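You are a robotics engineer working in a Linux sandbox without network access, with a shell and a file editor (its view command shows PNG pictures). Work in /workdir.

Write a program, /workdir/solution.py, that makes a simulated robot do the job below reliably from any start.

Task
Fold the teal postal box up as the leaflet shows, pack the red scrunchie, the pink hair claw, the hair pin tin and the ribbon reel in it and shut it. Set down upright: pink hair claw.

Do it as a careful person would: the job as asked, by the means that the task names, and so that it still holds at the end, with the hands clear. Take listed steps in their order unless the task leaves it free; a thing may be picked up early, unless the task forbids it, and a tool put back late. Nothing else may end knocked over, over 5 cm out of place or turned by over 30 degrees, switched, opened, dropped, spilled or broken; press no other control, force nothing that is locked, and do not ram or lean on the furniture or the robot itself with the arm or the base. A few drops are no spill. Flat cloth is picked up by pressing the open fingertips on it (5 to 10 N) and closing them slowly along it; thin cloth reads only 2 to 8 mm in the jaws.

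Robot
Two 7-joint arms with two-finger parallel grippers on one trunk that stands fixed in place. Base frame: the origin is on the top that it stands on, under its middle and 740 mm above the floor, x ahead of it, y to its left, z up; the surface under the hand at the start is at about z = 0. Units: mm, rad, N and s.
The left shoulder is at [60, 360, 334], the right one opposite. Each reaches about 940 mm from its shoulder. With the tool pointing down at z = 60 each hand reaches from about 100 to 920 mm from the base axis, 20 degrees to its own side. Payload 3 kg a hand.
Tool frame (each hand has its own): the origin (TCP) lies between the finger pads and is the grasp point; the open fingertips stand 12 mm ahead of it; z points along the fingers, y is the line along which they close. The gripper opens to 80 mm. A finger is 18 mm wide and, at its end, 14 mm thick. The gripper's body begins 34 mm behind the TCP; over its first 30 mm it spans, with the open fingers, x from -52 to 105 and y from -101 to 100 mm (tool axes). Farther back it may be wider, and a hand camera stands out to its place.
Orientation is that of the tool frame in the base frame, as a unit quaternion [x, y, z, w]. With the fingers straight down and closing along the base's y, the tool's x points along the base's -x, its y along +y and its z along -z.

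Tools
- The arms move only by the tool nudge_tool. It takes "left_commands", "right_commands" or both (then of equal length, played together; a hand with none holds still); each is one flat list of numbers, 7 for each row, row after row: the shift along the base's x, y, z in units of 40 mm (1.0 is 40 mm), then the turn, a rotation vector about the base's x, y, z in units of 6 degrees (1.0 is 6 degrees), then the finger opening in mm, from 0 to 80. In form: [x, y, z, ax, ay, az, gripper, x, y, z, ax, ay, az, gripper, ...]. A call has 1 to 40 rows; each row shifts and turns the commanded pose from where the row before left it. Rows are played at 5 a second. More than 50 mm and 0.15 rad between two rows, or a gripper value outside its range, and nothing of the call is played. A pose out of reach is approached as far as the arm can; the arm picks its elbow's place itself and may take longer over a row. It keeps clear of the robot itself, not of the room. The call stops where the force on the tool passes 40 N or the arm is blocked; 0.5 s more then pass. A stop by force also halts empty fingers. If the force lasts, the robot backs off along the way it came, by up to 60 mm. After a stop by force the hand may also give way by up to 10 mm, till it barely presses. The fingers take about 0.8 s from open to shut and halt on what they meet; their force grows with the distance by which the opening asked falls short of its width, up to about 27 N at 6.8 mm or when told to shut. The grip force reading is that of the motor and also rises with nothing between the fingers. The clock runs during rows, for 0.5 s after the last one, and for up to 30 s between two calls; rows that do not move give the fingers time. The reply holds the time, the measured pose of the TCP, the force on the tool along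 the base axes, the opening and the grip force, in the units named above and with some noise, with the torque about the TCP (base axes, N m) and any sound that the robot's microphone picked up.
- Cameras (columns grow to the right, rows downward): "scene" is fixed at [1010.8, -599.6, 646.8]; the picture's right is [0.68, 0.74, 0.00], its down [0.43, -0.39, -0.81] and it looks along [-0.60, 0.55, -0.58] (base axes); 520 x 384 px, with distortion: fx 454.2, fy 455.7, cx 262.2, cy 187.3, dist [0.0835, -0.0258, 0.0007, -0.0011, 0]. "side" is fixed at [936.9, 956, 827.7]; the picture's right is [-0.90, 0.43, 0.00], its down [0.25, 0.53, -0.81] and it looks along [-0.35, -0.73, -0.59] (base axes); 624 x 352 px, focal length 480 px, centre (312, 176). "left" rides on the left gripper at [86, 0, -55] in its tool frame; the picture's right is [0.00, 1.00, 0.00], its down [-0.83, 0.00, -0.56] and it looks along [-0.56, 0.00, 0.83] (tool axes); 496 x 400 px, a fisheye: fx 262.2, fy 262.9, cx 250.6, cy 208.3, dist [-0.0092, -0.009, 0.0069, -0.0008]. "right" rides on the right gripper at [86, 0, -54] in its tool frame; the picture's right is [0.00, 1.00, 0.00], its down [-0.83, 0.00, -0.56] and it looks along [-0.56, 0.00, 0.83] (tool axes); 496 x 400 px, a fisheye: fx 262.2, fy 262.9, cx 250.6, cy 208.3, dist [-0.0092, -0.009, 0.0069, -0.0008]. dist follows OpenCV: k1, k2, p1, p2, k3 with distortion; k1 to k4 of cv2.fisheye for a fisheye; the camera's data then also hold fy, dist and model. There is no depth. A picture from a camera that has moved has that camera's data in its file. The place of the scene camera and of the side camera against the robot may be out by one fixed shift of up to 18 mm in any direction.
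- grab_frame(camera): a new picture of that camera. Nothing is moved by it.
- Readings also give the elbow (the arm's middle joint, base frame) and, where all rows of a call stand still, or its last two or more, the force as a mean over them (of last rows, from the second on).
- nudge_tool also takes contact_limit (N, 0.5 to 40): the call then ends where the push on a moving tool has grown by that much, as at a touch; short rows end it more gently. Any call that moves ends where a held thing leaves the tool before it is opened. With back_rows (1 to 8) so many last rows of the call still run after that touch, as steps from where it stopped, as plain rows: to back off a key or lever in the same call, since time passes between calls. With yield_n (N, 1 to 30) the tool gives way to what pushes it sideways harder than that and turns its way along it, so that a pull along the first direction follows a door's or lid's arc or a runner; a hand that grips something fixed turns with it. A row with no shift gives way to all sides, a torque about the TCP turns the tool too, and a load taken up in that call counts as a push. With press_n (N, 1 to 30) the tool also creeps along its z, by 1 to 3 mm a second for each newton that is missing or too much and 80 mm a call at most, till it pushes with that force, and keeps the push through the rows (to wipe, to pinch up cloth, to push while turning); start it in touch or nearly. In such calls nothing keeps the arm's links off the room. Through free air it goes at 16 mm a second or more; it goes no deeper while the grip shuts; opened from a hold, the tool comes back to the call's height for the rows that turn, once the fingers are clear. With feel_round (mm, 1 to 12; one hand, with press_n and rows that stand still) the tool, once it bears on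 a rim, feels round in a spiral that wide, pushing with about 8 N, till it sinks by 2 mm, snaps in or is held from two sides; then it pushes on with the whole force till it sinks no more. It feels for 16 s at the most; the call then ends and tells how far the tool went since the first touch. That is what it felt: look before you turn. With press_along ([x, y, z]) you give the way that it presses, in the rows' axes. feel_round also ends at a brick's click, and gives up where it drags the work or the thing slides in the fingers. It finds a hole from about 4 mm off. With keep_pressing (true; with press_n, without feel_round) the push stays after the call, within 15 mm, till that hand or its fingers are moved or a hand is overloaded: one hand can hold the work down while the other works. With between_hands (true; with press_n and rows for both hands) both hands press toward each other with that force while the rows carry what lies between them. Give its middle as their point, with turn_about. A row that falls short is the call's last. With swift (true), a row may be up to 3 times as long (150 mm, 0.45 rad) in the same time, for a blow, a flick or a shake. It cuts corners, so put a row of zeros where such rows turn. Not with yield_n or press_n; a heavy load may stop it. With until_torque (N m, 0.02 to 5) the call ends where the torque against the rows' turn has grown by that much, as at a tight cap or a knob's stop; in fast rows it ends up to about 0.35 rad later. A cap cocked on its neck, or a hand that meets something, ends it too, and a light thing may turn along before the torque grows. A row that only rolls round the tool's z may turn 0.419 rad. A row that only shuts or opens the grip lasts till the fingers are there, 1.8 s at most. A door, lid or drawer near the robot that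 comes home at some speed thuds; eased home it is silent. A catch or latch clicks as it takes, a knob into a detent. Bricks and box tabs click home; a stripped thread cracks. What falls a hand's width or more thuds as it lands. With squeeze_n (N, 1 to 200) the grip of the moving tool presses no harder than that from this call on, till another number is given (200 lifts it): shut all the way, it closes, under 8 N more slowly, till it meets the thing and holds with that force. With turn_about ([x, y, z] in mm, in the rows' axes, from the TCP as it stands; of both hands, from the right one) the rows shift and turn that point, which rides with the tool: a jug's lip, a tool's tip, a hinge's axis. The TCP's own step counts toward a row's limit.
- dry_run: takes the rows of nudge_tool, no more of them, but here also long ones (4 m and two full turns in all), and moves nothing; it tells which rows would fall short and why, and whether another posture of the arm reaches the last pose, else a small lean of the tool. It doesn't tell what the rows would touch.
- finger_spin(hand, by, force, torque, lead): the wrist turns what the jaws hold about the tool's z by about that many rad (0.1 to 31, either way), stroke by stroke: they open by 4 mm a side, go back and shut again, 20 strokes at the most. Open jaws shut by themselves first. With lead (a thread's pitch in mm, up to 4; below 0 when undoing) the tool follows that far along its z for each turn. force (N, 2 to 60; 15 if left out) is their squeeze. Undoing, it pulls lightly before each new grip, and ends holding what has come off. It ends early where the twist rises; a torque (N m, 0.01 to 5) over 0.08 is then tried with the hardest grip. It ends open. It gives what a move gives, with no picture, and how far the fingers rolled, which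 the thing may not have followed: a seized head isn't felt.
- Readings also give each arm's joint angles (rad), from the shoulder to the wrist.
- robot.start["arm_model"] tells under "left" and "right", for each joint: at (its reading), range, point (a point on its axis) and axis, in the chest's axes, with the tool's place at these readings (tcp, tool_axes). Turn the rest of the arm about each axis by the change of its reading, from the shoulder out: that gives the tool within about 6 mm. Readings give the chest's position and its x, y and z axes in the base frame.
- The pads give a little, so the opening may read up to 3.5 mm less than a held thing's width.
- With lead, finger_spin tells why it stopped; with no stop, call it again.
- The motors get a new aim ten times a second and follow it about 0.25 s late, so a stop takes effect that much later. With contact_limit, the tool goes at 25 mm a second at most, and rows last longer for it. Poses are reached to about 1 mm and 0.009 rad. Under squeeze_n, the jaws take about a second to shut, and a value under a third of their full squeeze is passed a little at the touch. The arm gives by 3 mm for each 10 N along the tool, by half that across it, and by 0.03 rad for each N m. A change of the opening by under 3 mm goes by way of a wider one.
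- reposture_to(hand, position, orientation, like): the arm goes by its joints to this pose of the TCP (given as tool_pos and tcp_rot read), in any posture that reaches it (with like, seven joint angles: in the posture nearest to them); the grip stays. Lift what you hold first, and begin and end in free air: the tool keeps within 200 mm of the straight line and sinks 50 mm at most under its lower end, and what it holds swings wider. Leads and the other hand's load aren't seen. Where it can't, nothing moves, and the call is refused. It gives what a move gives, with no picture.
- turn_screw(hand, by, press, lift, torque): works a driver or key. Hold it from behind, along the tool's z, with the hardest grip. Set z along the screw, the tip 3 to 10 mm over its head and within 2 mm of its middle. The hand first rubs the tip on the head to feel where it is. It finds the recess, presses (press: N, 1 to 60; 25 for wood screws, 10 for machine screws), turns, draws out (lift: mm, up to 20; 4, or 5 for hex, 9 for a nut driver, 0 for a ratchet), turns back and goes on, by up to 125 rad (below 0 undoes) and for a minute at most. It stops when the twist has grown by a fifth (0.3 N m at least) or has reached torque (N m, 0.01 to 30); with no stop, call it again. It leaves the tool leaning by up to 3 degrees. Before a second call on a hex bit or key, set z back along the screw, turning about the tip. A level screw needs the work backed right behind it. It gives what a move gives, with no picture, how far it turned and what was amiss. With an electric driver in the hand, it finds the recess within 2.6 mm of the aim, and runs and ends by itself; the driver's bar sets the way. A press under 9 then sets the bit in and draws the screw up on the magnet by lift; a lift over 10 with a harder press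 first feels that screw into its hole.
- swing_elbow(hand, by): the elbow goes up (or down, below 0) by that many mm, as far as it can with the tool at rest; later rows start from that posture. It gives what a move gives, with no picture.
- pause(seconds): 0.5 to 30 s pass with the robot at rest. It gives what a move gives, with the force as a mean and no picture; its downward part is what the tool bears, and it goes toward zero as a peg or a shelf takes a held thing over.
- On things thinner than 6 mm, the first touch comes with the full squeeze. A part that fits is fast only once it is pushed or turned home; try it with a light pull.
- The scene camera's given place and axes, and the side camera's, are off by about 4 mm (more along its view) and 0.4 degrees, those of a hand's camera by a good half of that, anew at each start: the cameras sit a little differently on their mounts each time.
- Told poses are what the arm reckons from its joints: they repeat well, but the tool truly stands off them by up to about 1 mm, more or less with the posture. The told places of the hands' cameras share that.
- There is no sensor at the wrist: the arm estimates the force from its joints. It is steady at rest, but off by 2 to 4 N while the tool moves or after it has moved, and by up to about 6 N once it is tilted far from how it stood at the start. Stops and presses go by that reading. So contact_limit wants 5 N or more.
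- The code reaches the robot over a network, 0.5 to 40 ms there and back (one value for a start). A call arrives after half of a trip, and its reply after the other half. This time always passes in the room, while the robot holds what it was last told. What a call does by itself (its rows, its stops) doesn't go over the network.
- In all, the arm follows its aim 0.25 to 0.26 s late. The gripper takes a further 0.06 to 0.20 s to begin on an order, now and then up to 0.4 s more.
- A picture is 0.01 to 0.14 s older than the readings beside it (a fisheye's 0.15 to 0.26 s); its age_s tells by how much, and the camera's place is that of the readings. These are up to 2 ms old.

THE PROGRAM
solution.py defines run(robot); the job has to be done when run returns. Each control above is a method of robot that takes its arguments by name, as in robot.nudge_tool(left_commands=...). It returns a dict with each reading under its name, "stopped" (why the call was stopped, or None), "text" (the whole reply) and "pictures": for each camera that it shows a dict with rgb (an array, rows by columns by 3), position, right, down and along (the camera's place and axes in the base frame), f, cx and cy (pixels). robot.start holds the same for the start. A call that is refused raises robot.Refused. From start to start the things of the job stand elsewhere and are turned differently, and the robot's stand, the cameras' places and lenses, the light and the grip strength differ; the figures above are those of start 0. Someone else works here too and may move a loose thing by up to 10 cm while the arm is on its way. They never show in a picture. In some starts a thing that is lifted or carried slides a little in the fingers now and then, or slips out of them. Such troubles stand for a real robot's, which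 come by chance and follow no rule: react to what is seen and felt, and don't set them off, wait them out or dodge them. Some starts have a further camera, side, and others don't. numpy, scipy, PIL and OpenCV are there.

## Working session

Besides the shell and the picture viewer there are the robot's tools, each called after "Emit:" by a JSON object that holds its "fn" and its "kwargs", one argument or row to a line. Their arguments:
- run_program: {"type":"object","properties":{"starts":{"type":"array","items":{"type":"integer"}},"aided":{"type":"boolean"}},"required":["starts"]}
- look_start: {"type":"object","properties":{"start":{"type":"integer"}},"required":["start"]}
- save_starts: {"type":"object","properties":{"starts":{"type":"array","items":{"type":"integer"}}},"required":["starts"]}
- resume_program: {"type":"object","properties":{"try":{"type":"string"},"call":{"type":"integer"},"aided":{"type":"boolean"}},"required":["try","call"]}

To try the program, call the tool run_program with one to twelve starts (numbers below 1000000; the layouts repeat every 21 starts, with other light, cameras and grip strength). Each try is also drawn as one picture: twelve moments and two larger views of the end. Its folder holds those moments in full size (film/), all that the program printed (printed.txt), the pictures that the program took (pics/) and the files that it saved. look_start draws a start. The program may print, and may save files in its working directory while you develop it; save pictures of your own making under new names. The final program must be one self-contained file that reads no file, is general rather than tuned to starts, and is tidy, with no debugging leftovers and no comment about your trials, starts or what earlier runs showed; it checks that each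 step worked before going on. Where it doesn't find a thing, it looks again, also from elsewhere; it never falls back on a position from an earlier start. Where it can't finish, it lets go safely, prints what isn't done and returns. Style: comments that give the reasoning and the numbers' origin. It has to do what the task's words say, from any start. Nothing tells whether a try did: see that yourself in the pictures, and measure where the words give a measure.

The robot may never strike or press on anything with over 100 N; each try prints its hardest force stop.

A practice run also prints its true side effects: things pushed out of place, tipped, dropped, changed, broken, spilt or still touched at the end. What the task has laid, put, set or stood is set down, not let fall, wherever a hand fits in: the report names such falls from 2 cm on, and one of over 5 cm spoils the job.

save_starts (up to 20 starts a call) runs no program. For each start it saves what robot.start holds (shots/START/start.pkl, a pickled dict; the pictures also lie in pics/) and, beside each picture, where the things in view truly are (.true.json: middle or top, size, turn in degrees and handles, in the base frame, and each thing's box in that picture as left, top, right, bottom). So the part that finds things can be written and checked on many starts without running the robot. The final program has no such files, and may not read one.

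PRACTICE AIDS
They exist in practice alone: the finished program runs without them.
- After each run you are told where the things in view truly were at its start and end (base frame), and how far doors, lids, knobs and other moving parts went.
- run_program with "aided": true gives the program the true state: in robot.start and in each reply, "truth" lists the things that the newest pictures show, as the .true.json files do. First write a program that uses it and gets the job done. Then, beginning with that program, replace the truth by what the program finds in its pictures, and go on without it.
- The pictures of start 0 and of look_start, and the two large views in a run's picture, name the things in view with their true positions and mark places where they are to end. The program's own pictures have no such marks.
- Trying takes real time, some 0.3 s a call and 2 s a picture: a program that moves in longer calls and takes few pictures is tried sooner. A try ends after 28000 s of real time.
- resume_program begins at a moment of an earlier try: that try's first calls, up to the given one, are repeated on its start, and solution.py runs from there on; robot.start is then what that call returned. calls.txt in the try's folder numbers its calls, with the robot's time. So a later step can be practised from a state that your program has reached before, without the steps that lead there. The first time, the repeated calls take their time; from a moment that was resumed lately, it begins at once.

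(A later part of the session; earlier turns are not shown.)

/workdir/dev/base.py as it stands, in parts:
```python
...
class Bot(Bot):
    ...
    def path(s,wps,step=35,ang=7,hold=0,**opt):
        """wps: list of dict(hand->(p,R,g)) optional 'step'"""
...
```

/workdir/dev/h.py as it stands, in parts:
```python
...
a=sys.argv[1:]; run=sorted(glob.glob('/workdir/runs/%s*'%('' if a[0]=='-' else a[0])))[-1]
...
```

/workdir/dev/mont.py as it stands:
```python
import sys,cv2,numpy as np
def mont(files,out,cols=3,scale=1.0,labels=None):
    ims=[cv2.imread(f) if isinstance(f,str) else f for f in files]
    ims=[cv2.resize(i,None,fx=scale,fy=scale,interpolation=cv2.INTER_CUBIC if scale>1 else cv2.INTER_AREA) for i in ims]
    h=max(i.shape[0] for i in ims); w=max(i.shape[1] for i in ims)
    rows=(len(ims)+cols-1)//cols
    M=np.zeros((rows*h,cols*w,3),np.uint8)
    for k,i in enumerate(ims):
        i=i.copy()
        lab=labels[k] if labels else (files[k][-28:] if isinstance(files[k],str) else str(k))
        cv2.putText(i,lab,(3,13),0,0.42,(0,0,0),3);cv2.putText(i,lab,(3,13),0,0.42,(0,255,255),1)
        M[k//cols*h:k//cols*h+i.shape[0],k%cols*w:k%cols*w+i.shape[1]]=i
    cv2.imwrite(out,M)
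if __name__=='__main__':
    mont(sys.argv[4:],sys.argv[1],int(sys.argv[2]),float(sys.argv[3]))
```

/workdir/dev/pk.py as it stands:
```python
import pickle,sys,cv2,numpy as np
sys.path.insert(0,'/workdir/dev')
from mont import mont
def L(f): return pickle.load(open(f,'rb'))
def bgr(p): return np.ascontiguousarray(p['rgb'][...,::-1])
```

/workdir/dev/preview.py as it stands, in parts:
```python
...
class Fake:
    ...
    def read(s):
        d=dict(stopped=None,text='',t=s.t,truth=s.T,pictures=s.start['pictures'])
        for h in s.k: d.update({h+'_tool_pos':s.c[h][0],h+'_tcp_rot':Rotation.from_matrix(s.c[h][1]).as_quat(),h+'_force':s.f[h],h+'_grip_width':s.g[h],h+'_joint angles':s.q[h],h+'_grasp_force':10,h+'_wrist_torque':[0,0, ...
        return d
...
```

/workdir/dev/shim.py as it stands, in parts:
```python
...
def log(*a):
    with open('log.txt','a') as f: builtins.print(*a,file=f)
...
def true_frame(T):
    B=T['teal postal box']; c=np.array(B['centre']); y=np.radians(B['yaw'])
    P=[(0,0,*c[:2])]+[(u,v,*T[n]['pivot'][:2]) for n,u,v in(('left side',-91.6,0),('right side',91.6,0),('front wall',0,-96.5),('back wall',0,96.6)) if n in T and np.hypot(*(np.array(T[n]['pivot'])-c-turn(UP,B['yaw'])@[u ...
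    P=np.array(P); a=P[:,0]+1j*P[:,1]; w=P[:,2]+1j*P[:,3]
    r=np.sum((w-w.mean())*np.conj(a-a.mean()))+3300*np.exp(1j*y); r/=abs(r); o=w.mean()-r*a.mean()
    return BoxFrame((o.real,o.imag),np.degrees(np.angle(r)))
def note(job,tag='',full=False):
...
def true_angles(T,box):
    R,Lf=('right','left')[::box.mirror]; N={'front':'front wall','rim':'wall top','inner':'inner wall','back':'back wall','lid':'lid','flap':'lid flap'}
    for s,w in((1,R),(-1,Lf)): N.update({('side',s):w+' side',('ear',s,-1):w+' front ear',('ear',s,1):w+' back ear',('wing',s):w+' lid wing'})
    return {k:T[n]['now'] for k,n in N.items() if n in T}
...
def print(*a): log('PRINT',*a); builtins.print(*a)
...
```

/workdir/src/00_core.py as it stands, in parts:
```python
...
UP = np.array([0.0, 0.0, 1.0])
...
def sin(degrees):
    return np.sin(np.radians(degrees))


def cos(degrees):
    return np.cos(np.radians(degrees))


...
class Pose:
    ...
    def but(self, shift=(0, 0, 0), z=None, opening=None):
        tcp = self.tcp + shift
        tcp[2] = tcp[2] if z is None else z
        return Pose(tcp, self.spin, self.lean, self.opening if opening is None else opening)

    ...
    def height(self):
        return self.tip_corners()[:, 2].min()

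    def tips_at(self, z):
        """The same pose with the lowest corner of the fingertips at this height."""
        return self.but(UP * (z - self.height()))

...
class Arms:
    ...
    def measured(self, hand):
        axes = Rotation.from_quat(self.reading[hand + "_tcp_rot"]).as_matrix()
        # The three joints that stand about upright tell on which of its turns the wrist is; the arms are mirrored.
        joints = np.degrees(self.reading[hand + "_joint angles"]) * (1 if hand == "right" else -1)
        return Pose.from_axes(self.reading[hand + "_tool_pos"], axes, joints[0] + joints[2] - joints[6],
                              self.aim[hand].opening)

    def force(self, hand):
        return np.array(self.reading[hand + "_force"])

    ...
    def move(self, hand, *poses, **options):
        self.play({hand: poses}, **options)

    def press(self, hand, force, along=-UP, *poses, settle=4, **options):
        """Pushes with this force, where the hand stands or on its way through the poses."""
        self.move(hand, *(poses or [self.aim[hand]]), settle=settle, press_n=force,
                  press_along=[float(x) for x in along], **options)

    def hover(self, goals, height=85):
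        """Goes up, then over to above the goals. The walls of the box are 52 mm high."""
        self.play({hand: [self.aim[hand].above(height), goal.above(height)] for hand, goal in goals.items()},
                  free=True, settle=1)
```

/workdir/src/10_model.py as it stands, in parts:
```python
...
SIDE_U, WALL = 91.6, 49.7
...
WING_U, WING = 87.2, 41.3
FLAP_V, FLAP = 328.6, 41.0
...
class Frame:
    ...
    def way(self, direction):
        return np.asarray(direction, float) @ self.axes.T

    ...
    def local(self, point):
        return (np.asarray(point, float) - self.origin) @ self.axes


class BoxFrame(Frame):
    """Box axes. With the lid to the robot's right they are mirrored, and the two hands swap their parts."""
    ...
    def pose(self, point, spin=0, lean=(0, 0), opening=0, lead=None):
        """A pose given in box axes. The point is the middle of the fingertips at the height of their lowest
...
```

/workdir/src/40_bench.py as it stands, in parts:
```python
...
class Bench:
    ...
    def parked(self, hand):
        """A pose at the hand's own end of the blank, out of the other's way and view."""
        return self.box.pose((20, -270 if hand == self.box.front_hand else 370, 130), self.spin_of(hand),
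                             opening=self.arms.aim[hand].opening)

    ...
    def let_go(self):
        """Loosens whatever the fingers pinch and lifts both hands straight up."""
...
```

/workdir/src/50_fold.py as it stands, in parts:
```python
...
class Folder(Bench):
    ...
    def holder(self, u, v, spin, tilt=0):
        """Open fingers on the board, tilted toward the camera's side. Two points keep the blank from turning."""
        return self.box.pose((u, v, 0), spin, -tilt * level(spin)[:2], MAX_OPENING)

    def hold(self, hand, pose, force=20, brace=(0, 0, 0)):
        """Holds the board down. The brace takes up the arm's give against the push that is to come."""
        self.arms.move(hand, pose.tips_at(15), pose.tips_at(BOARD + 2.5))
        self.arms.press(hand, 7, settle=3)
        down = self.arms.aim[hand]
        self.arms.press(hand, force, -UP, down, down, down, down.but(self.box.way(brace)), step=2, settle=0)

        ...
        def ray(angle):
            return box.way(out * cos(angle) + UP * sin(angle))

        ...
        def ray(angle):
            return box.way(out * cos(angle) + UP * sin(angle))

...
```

Emit:
{"fn": "run_program", "kwargs": {
  "starts": [0,2],
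  "aided": true
}}

```text
start 0: the program ran to its end; ended at 152 s after 84 calls; force stops 1, the hardest at 40 N; side effects: post box is still touched; picture: runs/069_start0/film.png
truly, at the start (base frame, mm): teal postal box middle [460.0, 44.0, 2.0], turned -23.0 degrees; red scrunchie middle [477.0, -258.0, 14.0], its own corners [[499.0, -275.0, 14.0], [497.0, -239.0, 13.0], [453.0, -241.0, 13.0], [454.0, -274.0, 14.0]], 71% lying open; teal postal box inside top [461.0, 46.0, 3.0], turned -23.0 degrees; pink hair claw middle [476.0, -340.0, 19.0], turned 90.0 degrees; hair pin tin middle [386.0, -340.0, 14.0], turned 90.0 degrees; ribbon reel middle [387.0, -258.0, 15.0], turned 90.0 degrees; teal postal box right side middle [567.0, -2.0, 2.0], turned to 0.0 degrees (shut 90.0, open 0.0); teal postal box front wall middle [412.0, -67.0, 2.0], turned to -0.0 degrees (shut 90.0, open 0.0); teal postal box right front ear middle [518.0, -114.0, 2.0], turned to -0.0 degrees (shut 90.0, open 0.0); teal postal box wall top middle [401.0, -93.0, 2.0], turned to -0.0 degrees (shut 90.0, open 0.0); order tray middle [431.0, -299.0, 6.0], turned 90.0 degrees; teal postal box inner wall middle [390.0, -118.0, 2.0], turned to 0.0 degrees (shut 90.0, open 0.0); teal postal box left side middle [353.0, 90.0, 2.0], turned to 0.0 degrees (shut 90.0, open 0.0); teal postal box back wall middle [508.0, 156.0, 2.0], turned to -0.0 degrees (shut 90.0, open 0.0); teal postal box right back ear middle [614.0, 109.0, 2.0], turned to 0.0 degrees (shut 90.0, open 0.0); teal postal box left front ear middle [305.0, -22.0, 2.0], turned to -0.0 degrees (shut 90.0, open 0.0)
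truly, at the end (base frame, mm): teal postal box middle [509.0, 31.0, 2.0], turned 0.0 degrees; red scrunchie middle [477.0, -258.0, 14.0], its own corners [[499.0, -275.0, 14.0], [497.0, -239.0, 13.0], [453.0, -241.0, 13.0], [454.0, -274.0, 14.0]], 71% lying open; teal postal box inside top [509.0, 33.0, 3.0], turned 0.0 degrees; pink hair claw middle [476.0, -340.0, 19.0], turned 90.0 degrees; hair pin tin middle [386.0, -340.0, 14.0], turned 90.0 degrees; ribbon reel middle [387.0, -258.0, 15.0], turned 90.0 degrees; teal postal box right side middle [604.0, 32.0, 26.0], turned to 83.1 degrees (shut 90.0, open 0.0); teal postal box left side middle [394.0, 30.0, 8.0], turned to 14.9 degrees (shut 90.0, open 0.0); teal postal box right front ear middle [605.0, -91.0, 26.0], turned to -0.6 degrees (shut 90.0, open 0.0); teal postal box front wall middle [510.0, -90.0, 2.0], turned to 0.0 degrees (shut 90.0, open 0.0); teal postal box left back ear middle [393.0, 151.0, 8.0], turned to 0.2 degrees (shut 90.0, open 0.0); teal postal box wall top middle [510.0, -118.0, 2.0], turned to -0.0 degrees (shut 90.0, open 0.0); teal postal box left front ear middle [395.0, -92.0, 8.0], turned to 0.1 degrees (shut 90.0, open 0.0); teal postal box right back ear middle [603.0, 152.0, 26.0], turned to -0.6 degrees (shut 90.0, open 0.0); teal postal box inner wall middle [510.0, -146.0, 2.0], turned to -0.0 degrees (shut 90.0, open 0.0); teal postal box back wall middle [508.0, 152.0, 2.0], turned to 0.0 degrees (shut 90.0, open 0.0)
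truly, parts that move: teal postal box right side turns from 90 (shut) to 0 (open) degrees: 0 at the start, 0 to 140 on the way, 83.1 at the end; teal postal box front wall turns from 90 (shut) to 0 (open) degrees: -0 at the start, -0 to -0 on the way, 0 at the end; teal postal box right front ear turns from 90 (shut) to 0 (open) degrees: -0 at the start, -11.4 to -0 on the way, -0.6 at the end; teal postal box wall top turns from 90 (shut) to 0 (open) degrees: -0 at the start, -0 to -0 on the way, -0 at the end; teal postal box inner wall turns from 90 (shut) to 0 (open) degrees: 0 at the start, 0 to 0 on the way, -0 at the end; teal postal box left side turns from 90 (shut) to 0 (open) degrees: 0 at the start, 0 to 14.9 on the way, 14.9 at the end; teal postal box back wall turns from 90 (shut) to 0 (open) degrees: -0 at the start, -0 to -0 on the way, 0 at the end; teal postal box right back ear turns from 90 (shut) to 0 (open) degrees: 0 at the start, -11.4 to 0.1 on the way, -0.6 at the end

start 2: the program crashed; ended at 45 s after 22 calls; force stops 0; side effects: none; picture: runs/069_start2/film.png
truly, at the start (base frame, mm): teal postal box middle [70.0, -178.0, 2.0], turned 177.0 degrees; red scrunchie middle [102.0, 140.0, 14.0], its own corners [[78.0, 154.0, 14.0], [85.0, 118.0, 13.0], [128.0, 125.0, 13.0], [123.0, 159.0, 14.0]], 71% lying open; teal postal box inside top [70.0, -179.0, 3.0], turned 177.0 degrees; pink hair claw middle [93.0, 221.0, 19.0], turned -83.0 degrees; hair pin tin middle [182.0, 232.0, 14.0], turned -83.0 degrees; ribbon reel middle [192.0, 150.0, 15.0], turned -83.0 degrees; box leaflet middle [470.0, -99.0, 133.0], turned -98.0 degrees
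truly, at the end (base frame, mm): teal postal box middle [70.0, -178.0, 2.0], turned 177.0 degrees; red scrunchie middle [102.0, 140.0, 14.0], its own corners [[78.0, 154.0, 14.0], [85.0, 118.0, 13.0], [128.0, 125.0, 13.0], [123.0, 159.0, 14.0]], 71% lying open; teal postal box inside top [70.0, -179.0, 3.0], turned 177.0 degrees; pink hair claw middle [93.0, 221.0, 19.0], turned -83.0 degrees; hair pin tin middle [182.0, 232.0, 14.0], turned -83.0 degrees; ribbon reel middle [192.0, 150.0, 15.0], turned -83.0 degrees; teal postal box left front ear middle [193.0, -62.0, 2.0], turned to -0.0 degrees (shut 90.0, open 0.0); teal postal box left lid wing middle [162.0, -424.0, 2.0], turned to 0.0 degrees (shut 90.0, open 0.0); teal postal box left side middle [186.0, -184.0, 2.0], turned to 0.0 degrees (shut 90.0, open 0.0); teal postal box left back ear middle [179.0, -305.0, 2.0], turned to 0.0 degrees (shut 90.0, open 0.0); teal postal box front wall middle [77.0, -57.0, 2.0], turned to -0.0 degrees (shut 90.0, open 0.0); teal postal box wall top middle [79.0, -29.0, 2.0], turned to -0.0 degrees (shut 90.0, open 0.0); teal postal box inner wall middle [80.0, -1.0, 2.0], turned to 0.0 degrees (shut 90.0, open 0.0); teal scrunchie middle [235.0, -608.0, 14.0], its own corners [[223.0, -583.0, 15.0], [211.0, -625.0, 13.0], [255.0, -628.0, 13.0], [248.0, -582.0, 14.0]], 71% lying open; teal postal box lid middle [56.0, -414.0, 2.0], turned to 0.0 degrees (shut 90.0, open 0.0); teal postal box back wall middle [63.0, -299.0, 2.0], turned to -0.0 degrees (shut 90.0, open 0.0)
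truly, parts that move: teal postal box left front ear turns from 90 (shut) to 0 (open) degrees: -0 at the start, -0 to -0 on the way, -0 at the end; teal postal box left side turns from 90 (shut) to 0 (open) degrees: 0 at the start, 0 to 0 on the way, 0 at the end; teal postal box left lid wing turns from 90 (shut) to 0 (open) degrees: 0 at the start, 0 to 0 on the way, 0 at the end; teal postal box left back ear turns from 90 (shut) to 0 (open) degrees: 0 at the start, 0 to 0 on the way, 0 at the end; teal postal box front wall turns from 90 (shut) to 0 (open) degrees: -0 at the start, -0 to -0 on the way, -0 at the end; teal postal box wall top turns from 90 (shut) to 0 (open) degrees: -0 at the start, -0 to -0 on the way, -0 at the end; teal postal box inner wall turns from 90 (shut) to 0 (open) degrees: 0 at the start, 0 to 0 on the way, 0 at the end; teal postal box lid turns from 90 (shut) to 0 (open) degrees: 0 at the start, 0 to 0 on the way, 0 at the end
the arm can: row 8 (row 8: the arm would meet the other arm; short by 32.0 mm and 0.105 rad)
Traceback (most recent call last):
  File "solution.py", line 621, in insist
    if step(*arguments):
       ~~~~^^^^^^^^^^^^
  File "solution.py", line 677, in bring_blank
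    self.drag(BoxFrame(goal.origin, box.heading), {box.front_hand: (120, 0, 180)})
    ~~~~~~~~~^^^^^^^^^^^^^^^^^^^^^^^^^^^^^^^^^^^^^^^^^^^^^^^^^^^^^^^^^^^^^^^^^^^^^
  File "solution.py", line 643, in drag
    arms.hover({hand: path[0] for hand, path in paths.items()}, height=z + 80)
    ~~~~~~~~~~^^^^^^^^^^^^^^^^^^^^^^^^^^^^^^^^^^^^^^^^^^^^^^^^^^^^^^^^^^^^^^^^
  File "solution.py", line 184, in hover
    self.play({hand: [self.aim[hand].above(height), goal.above(height)] for hand, goal in goals.items()},
    ~~~~~~~~~^^^^^^^^^^^^^^^^^^^^^^^^^^^^^^^^^^^^^^^^^^^^^^^^^^^^^^^^^^^^^^^^^^^^^^^^^^^^^^^^^^^^^^^^^^^^
  File "solution.py", line 169, in play
    raise Halted(ended[0])
<run_path>.Halted: the arm can: row 8 (row 8: the arm would meet the other arm; short by 32.0 mm and 0.105 rad)

During handling of the above exception, another exception occurred:

Traceback (most recent call last):
  File "solution.py", line 1079, in run
    job.insist('move',job.bring_blank,place); job.insist('cal',job.calibrate)
    ~~~~~~~~~~^^^^^^^^^^^^^^^^^^^^^^^^^^^^^^
  File "solution.py", line 626, in insist
    self.look(self.box.front_hand)
    ~~~~~~~~~^^^^^^^^^^^^^^^^^^^^^
  File "solution.py", line 588, in look
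    view = self.view_box(eye, self.spin_of(eye), v, height)
  File "solution.py", line 570, in view_box
    self.arms.hover({hand: eye, other: self.parked(other)})
    ~~~~~~~~~~~~~~~^^^^^^^^^^^^^^^^^^^^^^^^^^^^^^^^^^^^^^^^
  File "solution.py", line 184, in hover
    self.play({hand: [self.aim[hand].above(height), goal.above(height)] for hand, goal in goals.items()},
    ~~~~~~~~~^^^^^^^^^^^^^^^^^^^^^^^^^^^^^^^^^^^^^^^^^^^^^^^^^^^^^^^^^^^^^^^^^^^^^^^^^^^^^^^^^^^^^^^^^^^^
  File "solution.py", line 169, in play
    raise Halted(ended[0])
<run_path>.Halted: the arm can: row 12 (row 12: the arm would meet the robot's body; short by 32.0 mm and 0.035 rad)
```

```bash
cd /workdir && cat > dev/log <<'E'
# log [run-prefix] : logs of all starts of that (default: last) run
cd /workdir/runs; r=${1:-$(ls | tail -1 | cut -c1-3)}; for d in $r*; do echo "== $d"; tail -n ${2:-200} $d/log.txt | cut -c1-170; done
E
sh dev/log; cat dev/h.py; sed -n 70,84p runs/069_start0/calls.txt | tr '\n' ';'
```

```text
== 069_start0
  cal [461.2  44.7   0. ] 337.0 0.92 0.79 0.93 0.82 [-1.6  0.2  2.   0.  -0.  -0.1] [ 0.6  1.5 -0.4 -0.2 -0.1 -0.3]
place [518.2  36.6   0. ] 363.82243188823134
#13 t22 look:bring_blank 0.92 box 496 34 -6.6 err 3.8 1.4 0.3  
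#20 t34 look:bring_blank 0.86 box 510 37 -0.2 err 5.4 3.6 0.5  
#27 t45 look:bring_blank 1.00 box 512 34 2.4 err 3.6 2.2 0.4  
  cal [509.1  32.2   0. ] 362.0 1.00 0.99 0.99 1.00 1.00 1.00 [-1.   0.5  3.8 -0.1 -0.1  0.1] [ 2.4  0.9  1.  -0.2  0.1 -0.1]
#41 t74 glance:raise_side 0.83 box 507 30 1.9 err -2.0 -1.2 -0.2 side 0/0 
  TXT 50 right hand out of reach, approached as far as the arm can: row 6 (row 6: the arm would meet the robot's body; short by 4.0 mm and 0.0 rad)
#64 t106 glance:raise_side 0.81 box 506 29 1.5 err -1.4 -0.6 0.2 side 33/30 
#71 t130 look:raise_side 0.97 box 508 31 1.6 err 0.9 0.5 0.2 side 86/83 
#75 t138 glance:raise_side 0.89 box 507 33 1.5 err -0.1 2.4 0.0 side 0/0 
  STOP 84 stopped in row 8 (right hand): the force on the tool passed its limit at 40 N 
== 069_start2
  cal [  64.2 -181.2    0. ] 176.6 0.64 0.74 0.38 0.72 [ 1.2 -0.7 -2.8 -0.1  0.1  0.1] [-1.1 -2.7  0.2  0.3  0.1  0.1]
place [510. -50.   0.] 180.0
  TXT 19 left hand out of reach, approached as far as the arm can: row 8 (row 8: the arm would meet the other arm; short by 32.0 mm and 0.105 rad)
PRINT move: the arm can: row 8 (row 8: the arm would meet the other arm; short by 32.0 mm and 0.105 rad)
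  TXT 22 right hand out of reach, approached as far as the arm can: row 12 (row 12: the arm would meet the robot's body; short by 32.0 mm and 0.035 rad)
import sys,glob; sys.path.insert(0,'/workdir/dev')
from pk import *; import numpy as np
a=sys.argv[1:]; run=sorted(glob.glob('/workdir/runs/%s*'%('' if a[0]=='-' else a[0])))[-1]
for n,d in L(run+'/hist.pkl'):
    if int(a[1])<=n<=int(a[2]):
        print(n,'t%.1f'%d['t'],*[f"{h[0]} {d[h+'_tool_pos']} f{d[h+'_force']} m{d[h+'_wrist_torque']} g{d[h+'_grip_width']}" for h in (a[3:] or ('left','right'))])
70 130.1 s nudge_tool;71 130.1 s grab_frame;72 132.7 s nudge_tool;73 136.3 s nudge_tool;74 137.8 s nudge_tool;75 137.8 s grab_frame;76 139.2 s nudge_tool;77 140.5 s nudge_tool;78 142.0 s nudge_tool;79 143.2 s nudge_tool;80 145.5 s nudge_tool;81 146.8 s nudge_tool;82 148.1 s nudge_tool;83 149.5 s nudge_tool;84 151.9 s nudge_tool;
```

View /workdir/runs/069_start2/film.png

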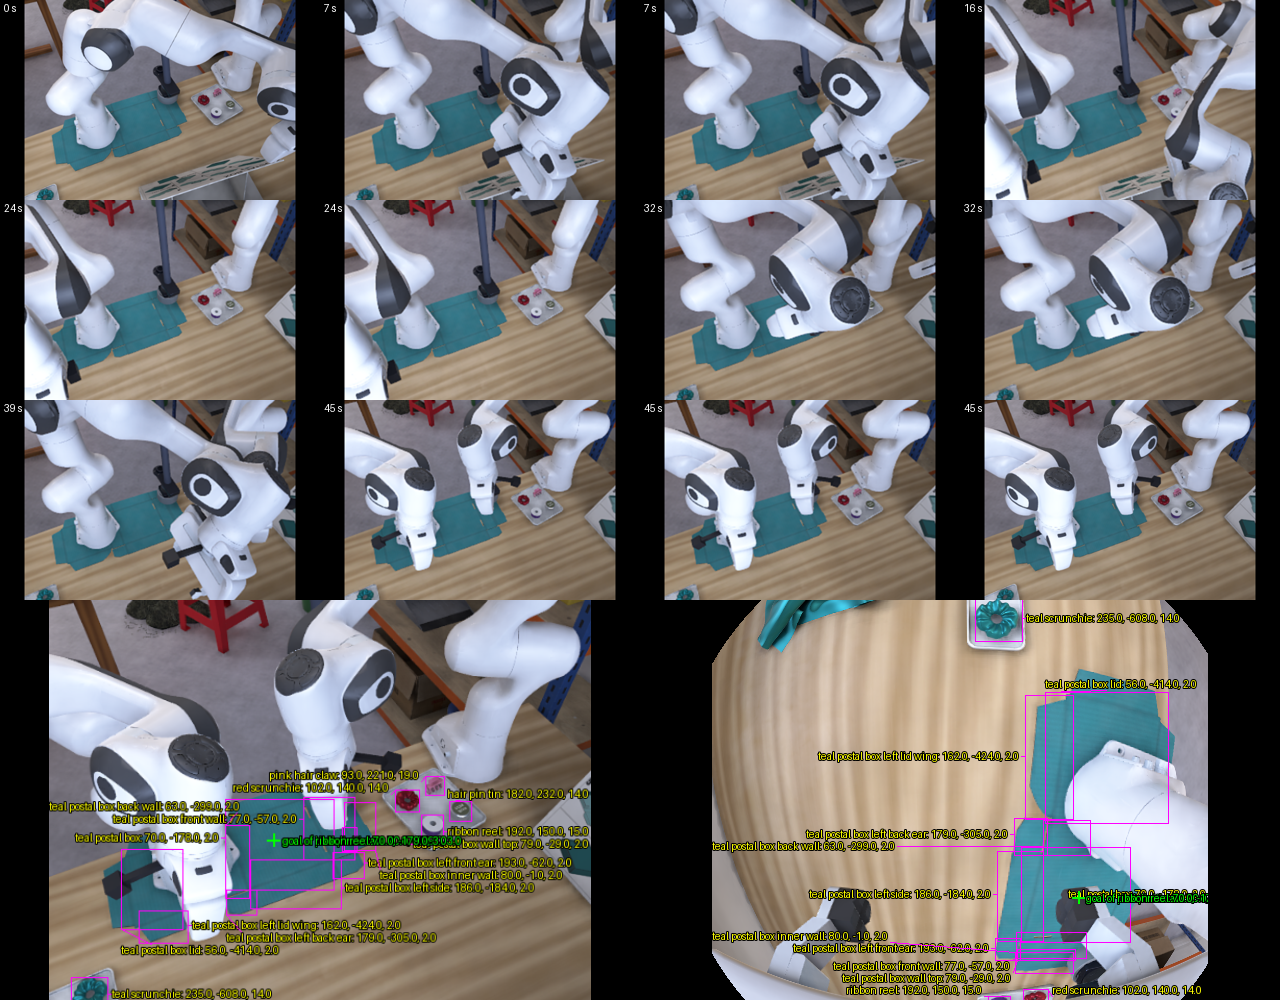

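```bash
cd /workdir && python3 - <<'E'
s=open('dev/h.py').read()
s=s.replace("for n,d in L(run+'/hist.pkl'):","def H(f):\n    f=open(f,'rb')\n    while f.peek(1): yield pickle.load(f)\nfor n,d in H(run+'/hist.pkl'):").replace(" m{d[h+'_wrist_torque']}","")
open('dev/h.py','w').write(s)
E
python3 dev/h.py 069_start0 9 11; python3 dev/h.py 069_start0 16 18
cat > dev/state <<'E'
#!/usr/bin/env python3
# state RUN CALL: lines that restore the job as at the first picture after that call (else the last before)
import sys,glob,re; sys.path.insert(0,'/workdir/dev')
from pk import *
F=sorted(glob.glob('/workdir/runs/%s*/s[0-9]*.pkl'%sys.argv[1])); f=([x for x in F if int(re.search(r'/s(\d+)_',x)[1])>int(sys.argv[2])] or F[-1:])[0]
for h in('left','right'): print("    job.mounts[%r][:]=%s"%(h,L([x for x in F if h in x][-1])[2].round(3).tolist()))
_,_,_,b,A=L(f)[:5]; print("    job.box=BoxFrame(%s,%.2f); job.angles=%s; box=job.box; F,K=box.front_hand,box.lid_hand"%(b[0].round(2).tolist(),b[1],{k:round(float(v),1) for k,v in A.items()}))
E
chmod +x dev/state
(python3 dev/state 069_start0 74; cat <<'E'
    job.robot.strict=False
    def trial(hand,crease,out,length,spin,off,push,name,hold,holder,force=20):
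        try:
            job.box=box=true_frame(job.robot.T); out=np.array(out,float); h=job.holder(*hold)
            start=box.pose(crease+out*(length+4),spin+off,lead=-out); ray=lambda t:box.way(out*cos(t)+UP*sin(t))
            a.hover({holder:h},height=60); a.hover({hand:start},height=60); job.hold(holder,h,force)
            a.move(hand,start.tips_at(25),start.tips_at(3),free=True); a.move(hand,start.tips_at(-1.2),step=0.6,settle=1); table=a.measured(hand).height()
            a.move(hand,*[start.tips_at(table+z) for z in(2,2,1.2,0.7)],step=12); idle=a.force(hand)
            a.press(hand,min(push,9),-ray(0),settle=4); a.press(hand,push,-ray(0),settle=3); f0=(a.force(hand)-idle)@box.axes
            a.press(hand,push,-ray(15),*[a.aim[hand].but(length*(ray(t)-ray(0))) for t in np.linspace(0,45,8)[1:]],settle=1)
            log(name,off,push,'f',f0,(a.force(hand)-idle)@box.axes,'angle',true_angles(job.robot.T,box).get(name),'slip',box.local(true_frame(job.robot.T).origin))
            a.move(hand,start.tips_at(30),step=15,free=True); a.hover({hand:start},height=100); note(job,'rest')
        except Halted as e: job.let_go()
    trial(K,(-SIDE_U,10,0),(-1,0,0),WALL,-180,25,10,('side',-1),(56,-30,180,10),F)
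    a.hover({F:job.parked(F)}); a.hover({K:job.box.pose((-100,300,0),-90)})
    trial(K,(0,FLAP_V,0),(0,1,0),FLAP,-90,25,8,'flap',(10,190,90,10),F)
    trial(K,(WING_U,235,0),(1,0,0),WING,-180,25,6,('wing',1),(-40,222,0,22),F)
E
) | sh dev/mk
```

```text
9 t14.9 l [555.8, 292.8, 22.3] f[-1.2, -2.2, 0.1] g0.0 r [430.8, -1.5, 18.0] f[-0.6, -1.7, 10.2] g0.0
10 t16.8 l [555.9, 292.9, 17.7] f[-3.7, 0.6, 9.5] g0.0 r [430.8, -1.5, 18.0] f[-1.0, -1.6, 9.6] g0.0
11 t19.3 l [491.5, 294.0, 18.1] f[4.1, 3.0, 7.9] g0.0 r [513.5, -14.6, 18.3] f[-2.1, 1.1, 7.5] g0.0
16 t27.3 l [516.5, 298.7, 22.2] f[0.1, 0.6, 0.1] g0.0 r [479.5, -19.1, 18.1] f[0.2, 0.9, 8.6] g0.0
17 t29.2 l [517.2, 299.7, 18.2] f[-0.3, 3.2, 9.0] g0.0 r [479.6, -19.1, 18.1] f[-0.2, 1.2, 8.0] g0.0
18 t30.9 l [492.9, 297.7, 18.0] f[5.0, -1.3, 7.7] g0.0 r [511.2, -16.5, 17.9] f[-3.4, 1.7, 9.5] g0.0
```

Emit:
{"fn": "resume_program", "kwargs": {
  "try": "069_start0",
  "call": 74,
  "aided": true
}}

```text
start 0: the program ran to its end; ended at 208 s after 41 calls; force stops 0; side effects: post box lid is still touched; picture: runs/070_start0/film.png
truly, at the start (base frame, mm): teal postal box middle [460.0, 44.0, 2.0], turned -23.0 degrees; red scrunchie middle [477.0, -258.0, 14.0], its own corners [[499.0, -275.0, 14.0], [497.0, -239.0, 13.0], [453.0, -241.0, 13.0], [454.0, -274.0, 14.0]], 71% lying open; teal postal box inside top [461.0, 46.0, 3.0], turned -23.0 degrees; pink hair claw middle [476.0, -340.0, 19.0], turned 90.0 degrees; hair pin tin middle [386.0, -340.0, 14.0], turned 90.0 degrees; ribbon reel middle [387.0, -258.0, 15.0], turned 90.0 degrees; teal postal box right side middle [567.0, -2.0, 2.0], turned to 0.0 degrees (shut 90.0, open 0.0); teal postal box front wall middle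 [412.0, -67.0, 2.0], turned to -0.0 degrees (shut 90.0, open 0.0); teal postal box right front ear middle [518.0, -114.0, 2.0], turned to -0.0 degrees (shut 90.0, open 0.0); teal postal box wall top middle [401.0, -93.0, 2.0], turned to -0.0 degrees (shut 90.0, open 0.0); order tray middle [431.0, -299.0, 6.0], turned 90.0 degrees; teal postal box inner wall middle [390.0, -118.0, 2.0], turned to 0.0 degrees (shut 90.0, open 0.0); teal postal box left side middle [353.0, 90.0, 2.0], turned to 0.0 degrees (shut 90.0, open 0.0); teal postal box back wall middle [508.0, 156.0, 2.0], turned to -0.0 degrees (shut 90.0, open 0.0); teal postal box right back ear middle [614.0, 109.0, 2.0], turned to 0.0 degrees (shut 90.0, open 0.0); teal postal box left front ear middle [305.0, -22.0, 2.0], turned to -0.0 degrees (shut 90.0, open 0.0)
truly, at the end (base frame, mm): teal postal box middle [512.0, 34.0, 2.0], turned 1.0 degrees; red scrunchie middle [477.0, -258.0, 14.0], its own corners [[499.0, -275.0, 14.0], [497.0, -239.0, 13.0], [453.0, -241.0, 13.0], [454.0, -274.0, 14.0]], 71% lying open; teal postal box inside top [512.0, 36.0, 3.0], turned 1.0 degrees; pink hair claw middle [476.0, -340.0, 19.0], turned 90.0 degrees; hair pin tin middle [386.0, -340.0, 14.0], turned 90.0 degrees; ribbon reel middle [387.0, -258.0, 15.0], turned 90.0 degrees; teal postal box lid middle [508.0, 272.0, 1.0], turned to 0.1 degrees (shut 90.0, open 0.0); teal postal box left lid wing middle [401.0, 273.0, 2.0], turned to 0.6 degrees (shut 90.0, open 0.0); teal postal box back wall middle [510.0, 156.0, 2.0], turned to -0.1 degrees (shut 90.0, open 0.0); teal postal box right lid wing middle [614.0, 277.0, 4.0], turned to 8.7 degrees (shut 90.0, open 0.0); teal postal box left back ear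 middle [394.0, 153.0, 2.0], turned to 0.2 degrees (shut 90.0, open 0.0); teal postal box lid flap middle [506.0, 382.0, 7.0], turned to 17.0 degrees (shut 90.0, open 0.0); teal postal box right back ear middle [604.0, 157.0, 26.0], turned to -0.6 degrees (shut 90.0, open 0.0); teal postal box left side middle [396.0, 32.0, 2.0], turned to 0.5 degrees (shut 90.0, open 0.0); teal postal box right side middle [606.0, 36.0, 26.0], turned to 83.0 degrees (shut 90.0, open 0.0); teal scrunchie middle [365.0, 508.0, 14.0], its own corners [[377.0, 483.0, 15.0], [388.0, 525.0, 13.0], [345.0, 528.0, 13.0], [352.0, 482.0, 14.0]], 71% lying open
truly, parts that move: teal postal box right side turns from 90 (shut) to 0 (open) degrees: 0 at the start, 0 to 140 on the way, 83 at the end; teal postal box front wall turns from 90 (shut) to 0 (open) degrees: -0 at the start, -0 to 0.4 on the way, 0.4 at the end; teal postal box right front ear turns from 90 (shut) to 0 (open) degrees: -0 at the start, -11.4 to -0 on the way, -0.6 at the end; teal postal box wall top turns from 90 (shut) to 0 (open) degrees: -0 at the start, -0 to -0 on the way, -0 at the end; teal postal box inner wall turns from 90 (shut) to 0 (open) degrees: 0 at the start, 0 to 0 on the way, -0 at the end; teal postal box left side turns from 90 (shut) to 0 (open) degrees: 0 at the start, 0 to 0.5 on the way, 0.5 at the end; teal postal box back wall turns from 90 (shut) to 0 (open) degrees: -0 at the start, -0.1 to 0.1 on the way, -0.1 at the end; teal postal box right back ear turns from 90 (shut) to 0 (open) degrees: 0 at the start, -11.4 to 0.1 on the way, -0.6 at the end
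```

```bash
cd /workdir && sh dev/log
```

```text
== 070_start0
('side', -1) 25 10 f [-8.2  0.3  2.4] [-0.2 -1.9  1.6] angle -0.0 slip [4.3 1.5 0. ]
#13 t157 rest box 512 32 0.9 RS83 |F 56 -31 4.4 f 4 -2 18 g80 |K -164 15 99.7 f -0 1 0 g0
flap 25 8 f [ 1.8  6.9 -1.3] [ 0.5  4.6 -0.9] angle 42.9 slip [0.3 0.2 0. ]
#28 t184 rest box 512 33 0.9 FL17 |F 11 191 4.2 f -2 -7 21 g80 |K 9 388 100.4 f -2 0 -0 g0
('wing', 1) 25 6 f [ 8.1  1.  -0.6] [ 1.4 -0.2  1.4] angle 8.7 slip [0.  1.4 0. ]
#41 t208 rest box 512 34 0.9 RW9 |F -40 222 6.0 f -2 -7 20 g80 |K 147 225 100.3 f -0 1 -2 g0
```

```bash
cd /workdir && python3 dev/h.py 069_start0 77 84; python3 dev/h.py 069_start0 44 62; python3 dev/h.py 070 5 11
```

```text
77 t140.5 l [353.1, 36.9, 97.1] f[-0.3, -0.8, -0.5] g0.0 r [572.9, 2.7, 15.1] f[-1.4, -2.3, 7.8] g80.0
78 t142.0 l [353.1, 36.9, 97.2] f[-0.1, -0.5, -0.2] g0.0 r [573.0, 2.9, 15.0] f[5.7, -2.4, 18.7] g80.0
79 t143.2 l [353.3, 38.8, 15.3] f[1.7, 1.4, 0.2] g0.0 r [572.9, 2.9, 15.0] f[5.3, -2.2, 18.6] g80.0
80 t145.5 l [352.6, 39.4, 12.1] f[1.0, 4.0, 5.0] g0.0 r [572.8, 3.0, 15.0] f[5.3, -1.9, 18.4] g80.0
81 t146.8 l [351.8, 38.5, 12.9] f[0.2, 1.0, -0.9] g0.0 r [572.8, 3.0, 15.0] f[5.0, -1.8, 18.4] g80.0
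82 t148.1 l [358.3, 39.0, 12.6] f[-9.6, -0.4, 1.8] g0.0 r [572.8, 3.0, 15.0] f[4.8, -2.0, 18.9] g80.0
83 t149.5 l [359.6, 39.9, 12.5] f[-16.8, 3.0, 3.6] g0.0 r [573.5, 2.9, 15.0] f[9.1, 0.9, 16.4] g80.0
84 t151.9 l [376.5, 40.0, 47.4] f[-0.6, 0.0, -0.7] g0.0 r [574.4, 2.2, 15.3] f[0.9, 0.3, 1.3] g80.0
44 t78.0 l [428.8, 34.9, 17.5] f[-2.7, 2.7, 18.1] g80.0 r [664.6, 23.1, 96.5] f[1.3, 0.5, 0.5] g0.0
45 t79.2 l [428.8, 34.9, 17.5] f[-2.9, 3.3, 18.2] g80.0 r [661.6, 19.9, 15.0] f[0.9, -0.9, 1.4] g0.0
46 t81.5 l [428.8, 34.9, 17.5] f[-2.9, 3.2, 18.0] g80.0 r [661.4, 20.5, 12.3] f[2.4, -1.1, 1.5] g0.0
47 t82.8 l [428.8, 34.9, 17.5] f[-2.6, 3.0, 17.8] g80.0 r [661.3, 21.1, 14.0] f[1.0, 0.6, 1.3] g0.0
48 t84.1 l [428.8, 34.9, 17.5] f[-2.9, 3.1, 17.7] g80.0 r [658.3, 20.3, 15.6] f[8.2, 2.1, 0.2] g0.0
49 t85.5 l [427.4, 34.4, 17.4] f[-8.5, 4.0, 18.8] g80.0 r [656.6, 18.3, 16.4] f[15.0, 1.0, 1.1] g0.0
50 t87.7 l [427.5, 34.2, 17.4] f[-7.5, 1.3, 17.7] g80.0 r [634.0, 19.5, 39.1] f[1.2, 1.0, 0.8] g0.0
51 t88.7 l [427.6, 34.2, 17.4] f[-7.2, 1.2, 16.8] g80.0 r [630.1, 18.1, 48.9] f[2.9, -0.2, 1.7] g0.0
52 t89.9 l [427.6, 34.2, 17.4] f[-7.4, 1.0, 17.1] g80.0 r [661.2, 20.6, 41.0] f[-0.1, 0.9, 1.4] g0.0
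53 t91.6 l [427.7, 34.2, 17.4] f[-7.2, 0.9, 17.1] g80.0 r [661.7, 19.9, 13.5] f[2.0, 0.1, 1.0] g0.0
54 t92.9 l [427.7, 34.2, 17.4] f[-7.0, 1.2, 17.1] g80.0 r [656.7, 20.0, 14.0] f[4.6, 0.1, -0.2] g0.0
55 t94.2 l [427.3, 34.1, 17.4] f[-7.5, 1.5, 17.6] g80.0 r [656.3, 19.1, 15.8] f[16.3, 1.0, -0.1] g0.0
56 t96.4 l [427.5, 34.0, 17.4] f[-6.9, 0.7, 17.5] g80.0 r [633.0, 18.7, 47.8] f[0.8, -0.9, 1.4] g0.0
57 t97.3 l [427.6, 34.0, 17.4] f[-6.6, 0.5, 17.4] g80.0 r [660.6, 21.2, 42.0] f[0.7, -2.1, 0.4] g0.0
58 t99.0 l [427.6, 34.0, 17.4] f[-6.0, 0.7, 17.4] g80.0 r [661.6, 20.4, 12.9] f[0.0, 0.7, 1.2] g0.0
59 t100.4 l [427.6, 34.0, 17.4] f[-6.0, 0.6, 17.4] g80.0 r [654.9, 19.7, 14.5] f[9.2, 1.6, 1.8] g0.0
60 t101.7 l [427.3, 33.9, 17.4] f[-6.8, 0.7, 17.8] g80.0 r [654.3, 19.1, 16.5] f[15.8, 3.2, 3.5] g0.0
61 t103.8 l [427.5, 34.0, 17.4] f[-5.7, 0.2, 18.3] g80.0 r [628.8, 18.7, 47.3] f[6.3, -0.1, 1.0] g0.0
62 t105.0 l [427.6, 34.1, 17.4] f[-5.4, 0.4, 18.6] g80.0 r [659.4, 21.1, 40.5] f[-0.6, -0.1, 0.7] g0.0
5 t144.6 l [348.2, 45.3, 71.8] f[-2.1, -0.1, 0.1] g0.0 r [567.4, 2.2, 16.2] f[-5.4, -5.8, 20.4] g80.0
6 t145.6 l [348.1, 45.1, 15.7] f[0.3, 1.4, -1.5] g0.0 r [567.4, 2.2, 16.2] f[-5.2, -4.6, 18.4] g80.0
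7 t148.1 l [346.6, 45.0, 12.3] f[-2.4, 1.8, 2.0] g0.0 r [567.3, 2.3, 16.1] f[-4.5, -4.4, 18.2] g80.0
8 t149.4 l [346.4, 45.3, 13.6] f[-1.2, 1.7, -1.6] g0.0 r [567.4, 2.4, 16.1] f[-4.5, -4.2, 18.4] g80.0
9 t150.9 l [355.6, 45.7, 12.8] f[-4.4, 1.1, -1.5] g0.0 r [568.0, 2.5, 16.1] f[-2.7, -3.6, 17.4] g80.0
10 t152.3 l [357.4, 45.8, 12.9] f[-9.4, 1.8, 0.8] g0.0 r [569.2, 2.6, 16.2] f[1.3, -1.5, 16.4] g80.0
11 t154.4 l [378.1, 46.2, 47.6] f[-1.4, -0.2, 0.0] g0.0 r [570.5, 2.4, 16.2] f[4.6, -1.9, 18.9] g80.0
```

```bash
cd /workdir && (python3 dev/state 069_start0 74; cat <<'E'
    job.robot.strict=False
    def trial(hand,crease,out,length,spin,kind,push,name,hold,holder,force=20):
        try:
            job.box=box=true_frame(job.robot.T); out=np.array(out,float); h=job.holder(*hold); side=np.cross(UP,out)
            if a.aim[holder].height()>10: a.hover({holder:h},height=60); job.hold(holder,h,force,4*out)
            job.box=box=true_frame(job.robot.T); ray=lambda t:box.way(out*cos(t)+UP*sin(t))
            if kind=='A': start=box.pose(crease+out*(length+5+9),spin,(3.5*out+1.5*side)[:2])
            else: start=box.pose(crease+out*(length+5-40),spin+90,(5*out+1.5*side)[:2],80)
            a.hover({hand:start},height=60); a.move(hand,start.tips_at(25),start.tips_at(3),free=True,settle=1); idle=a.force(hand)
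            a.move(hand,start.tips_at(-1.2),step=1,settle=1); table=a.measured(hand).height(); ft=a.force(hand)-idle
            a.press(hand,min(push,9),-ray(8),settle=4); a.press(hand,push,-ray(8),settle=3); f0=(a.force(hand)-idle)@box.axes; z=a.measured(hand).height()
            a.press(hand,push,-ray(15),*[a.aim[hand].but(length*(ray(t)-ray(0))) for t in np.linspace(0,45,8)[1:]],settle=1); ang=true_angles(job.robot.T,box).get(name)
            log(name,kind,push,'z %.1f %.1f'%(table,z),'f',ft,f0,(a.force(hand)-idle)@box.axes,'angle',ang,'slip',box.local(true_frame(job.robot.T).origin))
            a.move(hand,start.tips_at(30),step=15,free=True); a.hover({hand:start},height=60)
            if ang>10:
                p=box.pose(crease+out*(length-12),spin,(5*out+5*side)[:2]); a.hover({hand:p},height=60); a.move(hand,p.tips_at(3),step=15,settle=25); a.hover({hand:p},height=60); note(job,'flat')
        except Halted as e: job.let_go()
    for push in(8,10,12,14):
        for kind in 'AB': trial(K,(-SIDE_U,10,0),(-1,0,0),WALL,-180,kind,push,('side',-1),(56,-30,180,10),F)
E
) | sh dev/mk
```

```text
(no output)
```

Emit:
{"fn": "resume_program", "kwargs": {
  "try": "069_start0",
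  "call": 74,
  "aided": true
}}

```text
start 0: the program crashed; ended at 875 s after 998 calls; force stops 0; side effects: post box is still touched; picture: runs/071_start0/film.png
truly, at the start (base frame, mm): teal postal box middle [460.0, 44.0, 2.0], turned -23.0 degrees; red scrunchie middle [477.0, -258.0, 14.0], its own corners [[499.0, -275.0, 14.0], [497.0, -239.0, 13.0], [453.0, -241.0, 13.0], [454.0, -274.0, 14.0]], 71% lying open; teal postal box inside top [461.0, 46.0, 3.0], turned -23.0 degrees; pink hair claw middle [476.0, -340.0, 19.0], turned 90.0 degrees; hair pin tin middle [386.0, -340.0, 14.0], turned 90.0 degrees; ribbon reel middle [387.0, -258.0, 15.0], turned 90.0 degrees; teal postal box right side middle [567.0, -2.0, 2.0], turned to 0.0 degrees (shut 90.0, open 0.0); teal postal box front wall middle [412.0, -67.0, 2.0], turned to -0.0 degrees (shut 90.0, open 0.0); teal postal box right front ear middle [518.0, -114.0, 2.0], turned to -0.0 degrees (shut 90.0, open 0.0); teal postal box wall top middle [401.0, -93.0, 2.0], turned to -0.0 degrees (shut 90.0, open 0.0); order tray middle [431.0, -299.0, 6.0], turned 90.0 degrees; teal postal box inner wall middle [390.0, -118.0, 2.0], turned to 0.0 degrees (shut 90.0, open 0.0); teal postal box left side middle [353.0, 90.0, 2.0], turned to 0.0 degrees (shut 90.0, open 0.0); teal postal box back wall middle [508.0, 156.0, 2.0], turned to -0.0 degrees (shut 90.0, open 0.0); teal postal box right back ear middle [614.0, 109.0, 2.0], turned to 0.0 degrees (shut 90.0, open 0.0); teal postal box left front ear middle [305.0, -22.0, 2.0], turned to -0.0 degrees (shut 90.0, open 0.0)
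truly, at the end (base frame, mm): teal postal box middle [506.0, 32.0, 2.0], turned 1.0 degrees; red scrunchie middle [477.0, -258.0, 14.0], its own corners [[499.0, -275.0, 14.0], [497.0, -239.0, 13.0], [453.0, -241.0, 13.0], [454.0, -274.0, 14.0]], 71% lying open; teal postal box inside top [506.0, 34.0, 3.0], turned 1.0 degrees; pink hair claw middle [476.0, -340.0, 19.0], turned 90.0 degrees; hair pin tin middle [386.0, -340.0, 14.0], turned 90.0 degrees; ribbon reel middle [387.0, -258.0, 15.0], turned 90.0 degrees; teal postal box right side middle [601.0, 34.0, 26.0], turned to 82.5 degrees (shut 90.0, open 0.0); teal postal box left side middle [390.0, 29.0, 2.0], turned to 0.0 degrees (shut 90.0, open 0.0); teal postal box right front ear middle [603.0, -88.0, 26.0], turned to -0.3 degrees (shut 90.0, open 0.0); teal postal box front wall middle [509.0, -89.0, 2.0], turned to 0.0 degrees (shut 90.0, open 0.0); teal postal box wall top middle [509.0, -117.0, 2.0], turned to -0.0 degrees (shut 90.0, open 0.0); teal postal box left back ear middle [387.0, 150.0, 2.0], turned to 0.1 degrees (shut 90.0, open 0.0); teal postal box left front ear middle [393.0, -93.0, 2.0], turned to -0.0 degrees (shut 90.0, open 0.0); teal postal box right back ear middle [598.0, 155.0, 26.0], turned to -0.3 degrees (shut 90.0, open 0.0); teal postal box inner wall middle [510.0, -145.0, 2.0], turned to -0.0 degrees (shut 90.0, open 0.0); teal postal box back wall middle [503.0, 153.0, 2.0], turned to 0.0 degrees (shut 90.0, open 0.0)
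truly, parts that move: teal postal box right side turns from 90 (shut) to 0 (open) degrees: 0 at the start, 0 to 83.2 on the way, 82.5 at the end; teal postal box front wall turns from 90 (shut) to 0 (open) degrees: -0 at the start, -0 to -0 on the way, 0 at the end; teal postal box right front ear turns from 90 (shut) to 0 (open) degrees: -0 at the start, -0.6 to -0 on the way, -0.3 at the end; teal postal box wall top turns from 90 (shut) to 0 (open) degrees: -0 at the start, -0 to -0 on the way, -0 at the end; teal postal box inner wall turns from 90 (shut) to 0 (open) degrees: 0 at the start, 0 to 0 on the way, -0 at the end; teal postal box left side turns from 90 (shut) to 0 (open) degrees: 0 at the start, 0 to 0 on the way, 0 at the end; teal postal box back wall turns from 90 (shut) to 0 (open) degrees: -0 at the start, -0 to -0 on the way, 0 at the end; teal postal box right back ear turns from 90 (shut) to 0 (open) degrees: 0 at the start, -0.7 to 0 on the way, -0.3 at the end
^^^^^^^^^^^^^^^^^^^^^^^^^^^^^^^^^^^^^^^^^^^^^^^^
  File "solution.py", line 1088, in trial
    a.hover({hand:start},height=60); a.move(hand,start.tips_at(25),start.tips_at(3),free=True,settle=1); idle=a.force(hand)
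    ~~~~~~~^^^^^^^^^^^^^^^^^^^^^^^^
  File "solution.py", line 184, in hover
    self.play({hand: [self.aim[hand].above(height), goal.above(height)] for hand, goal in goals.items()},
    ~~~~~~~~~^^^^^^^^^^^^^^^^^^^^^^^^^^^^^^^^^^^^^^^^^^^^^^^^^^^^^^^^^^^^^^^^^^^^^^^^^^^^^^^^^^^^^^^^^^^^
              free=True, settle=1)
              ^^^^^^^^^^^^^^^^^^^^
  File "solution.py", line 172, in play
    self.play(rest, step, 0, free, carrying, **options)
    ~~~~~~~~~^^^^^^^^^^^^^^^^^^^^^^^^^^^^^^^^^^^^^^^^^^
  File "solution.py", line 172, in play
    self.play(rest, step, 0, free, carrying, **options)
    ~~~~~~~~~^^^^^^^^^^^^^^^^^^^^^^^^^^^^^^^^^^^^^^^^^^
  File "solution.py", line 172, in play
    self.play(rest, step, 0, free, carrying, **options)
    ~~~~~~~~~^^^^^^^^^^^^^^^^^^^^^^^^^^^^^^^^^^^^^^^^^^
  [Previous line repeated 983 more times]
  File "solution.py", line 154, in play
    self.reading = self.robot.nudge_tool(**commands, **options)
                   ~~~~~~~~~~~~~~~~~~~~~^^^^^^^^^^^^^^^^^^^^^^^
  File "solution.py", line 1011, in g
    s.n+=1; d=s.take(f(*a,**kw))
                     ~^^^^^^^^^
    ~~~~~~~~~^^^^^^^^^^^^^^^^^^^^^^^^^^^^^^^^^^^^^^^^^^^^^^^^^^^^^^^^^^^^^^^^^^^^^^^^^^^^^^^^^^^^
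    for chunk in iterable:
                 ^^^^^^^^
    yield from _iterencode_dict(o, _current_indent_level)
    yield from chunks
    yield from chunks
    yield buf + _floatstr(value)
                ~~~~~~~~~^^^^^^^
RecursionError: maximum recursion depth exceeded
```

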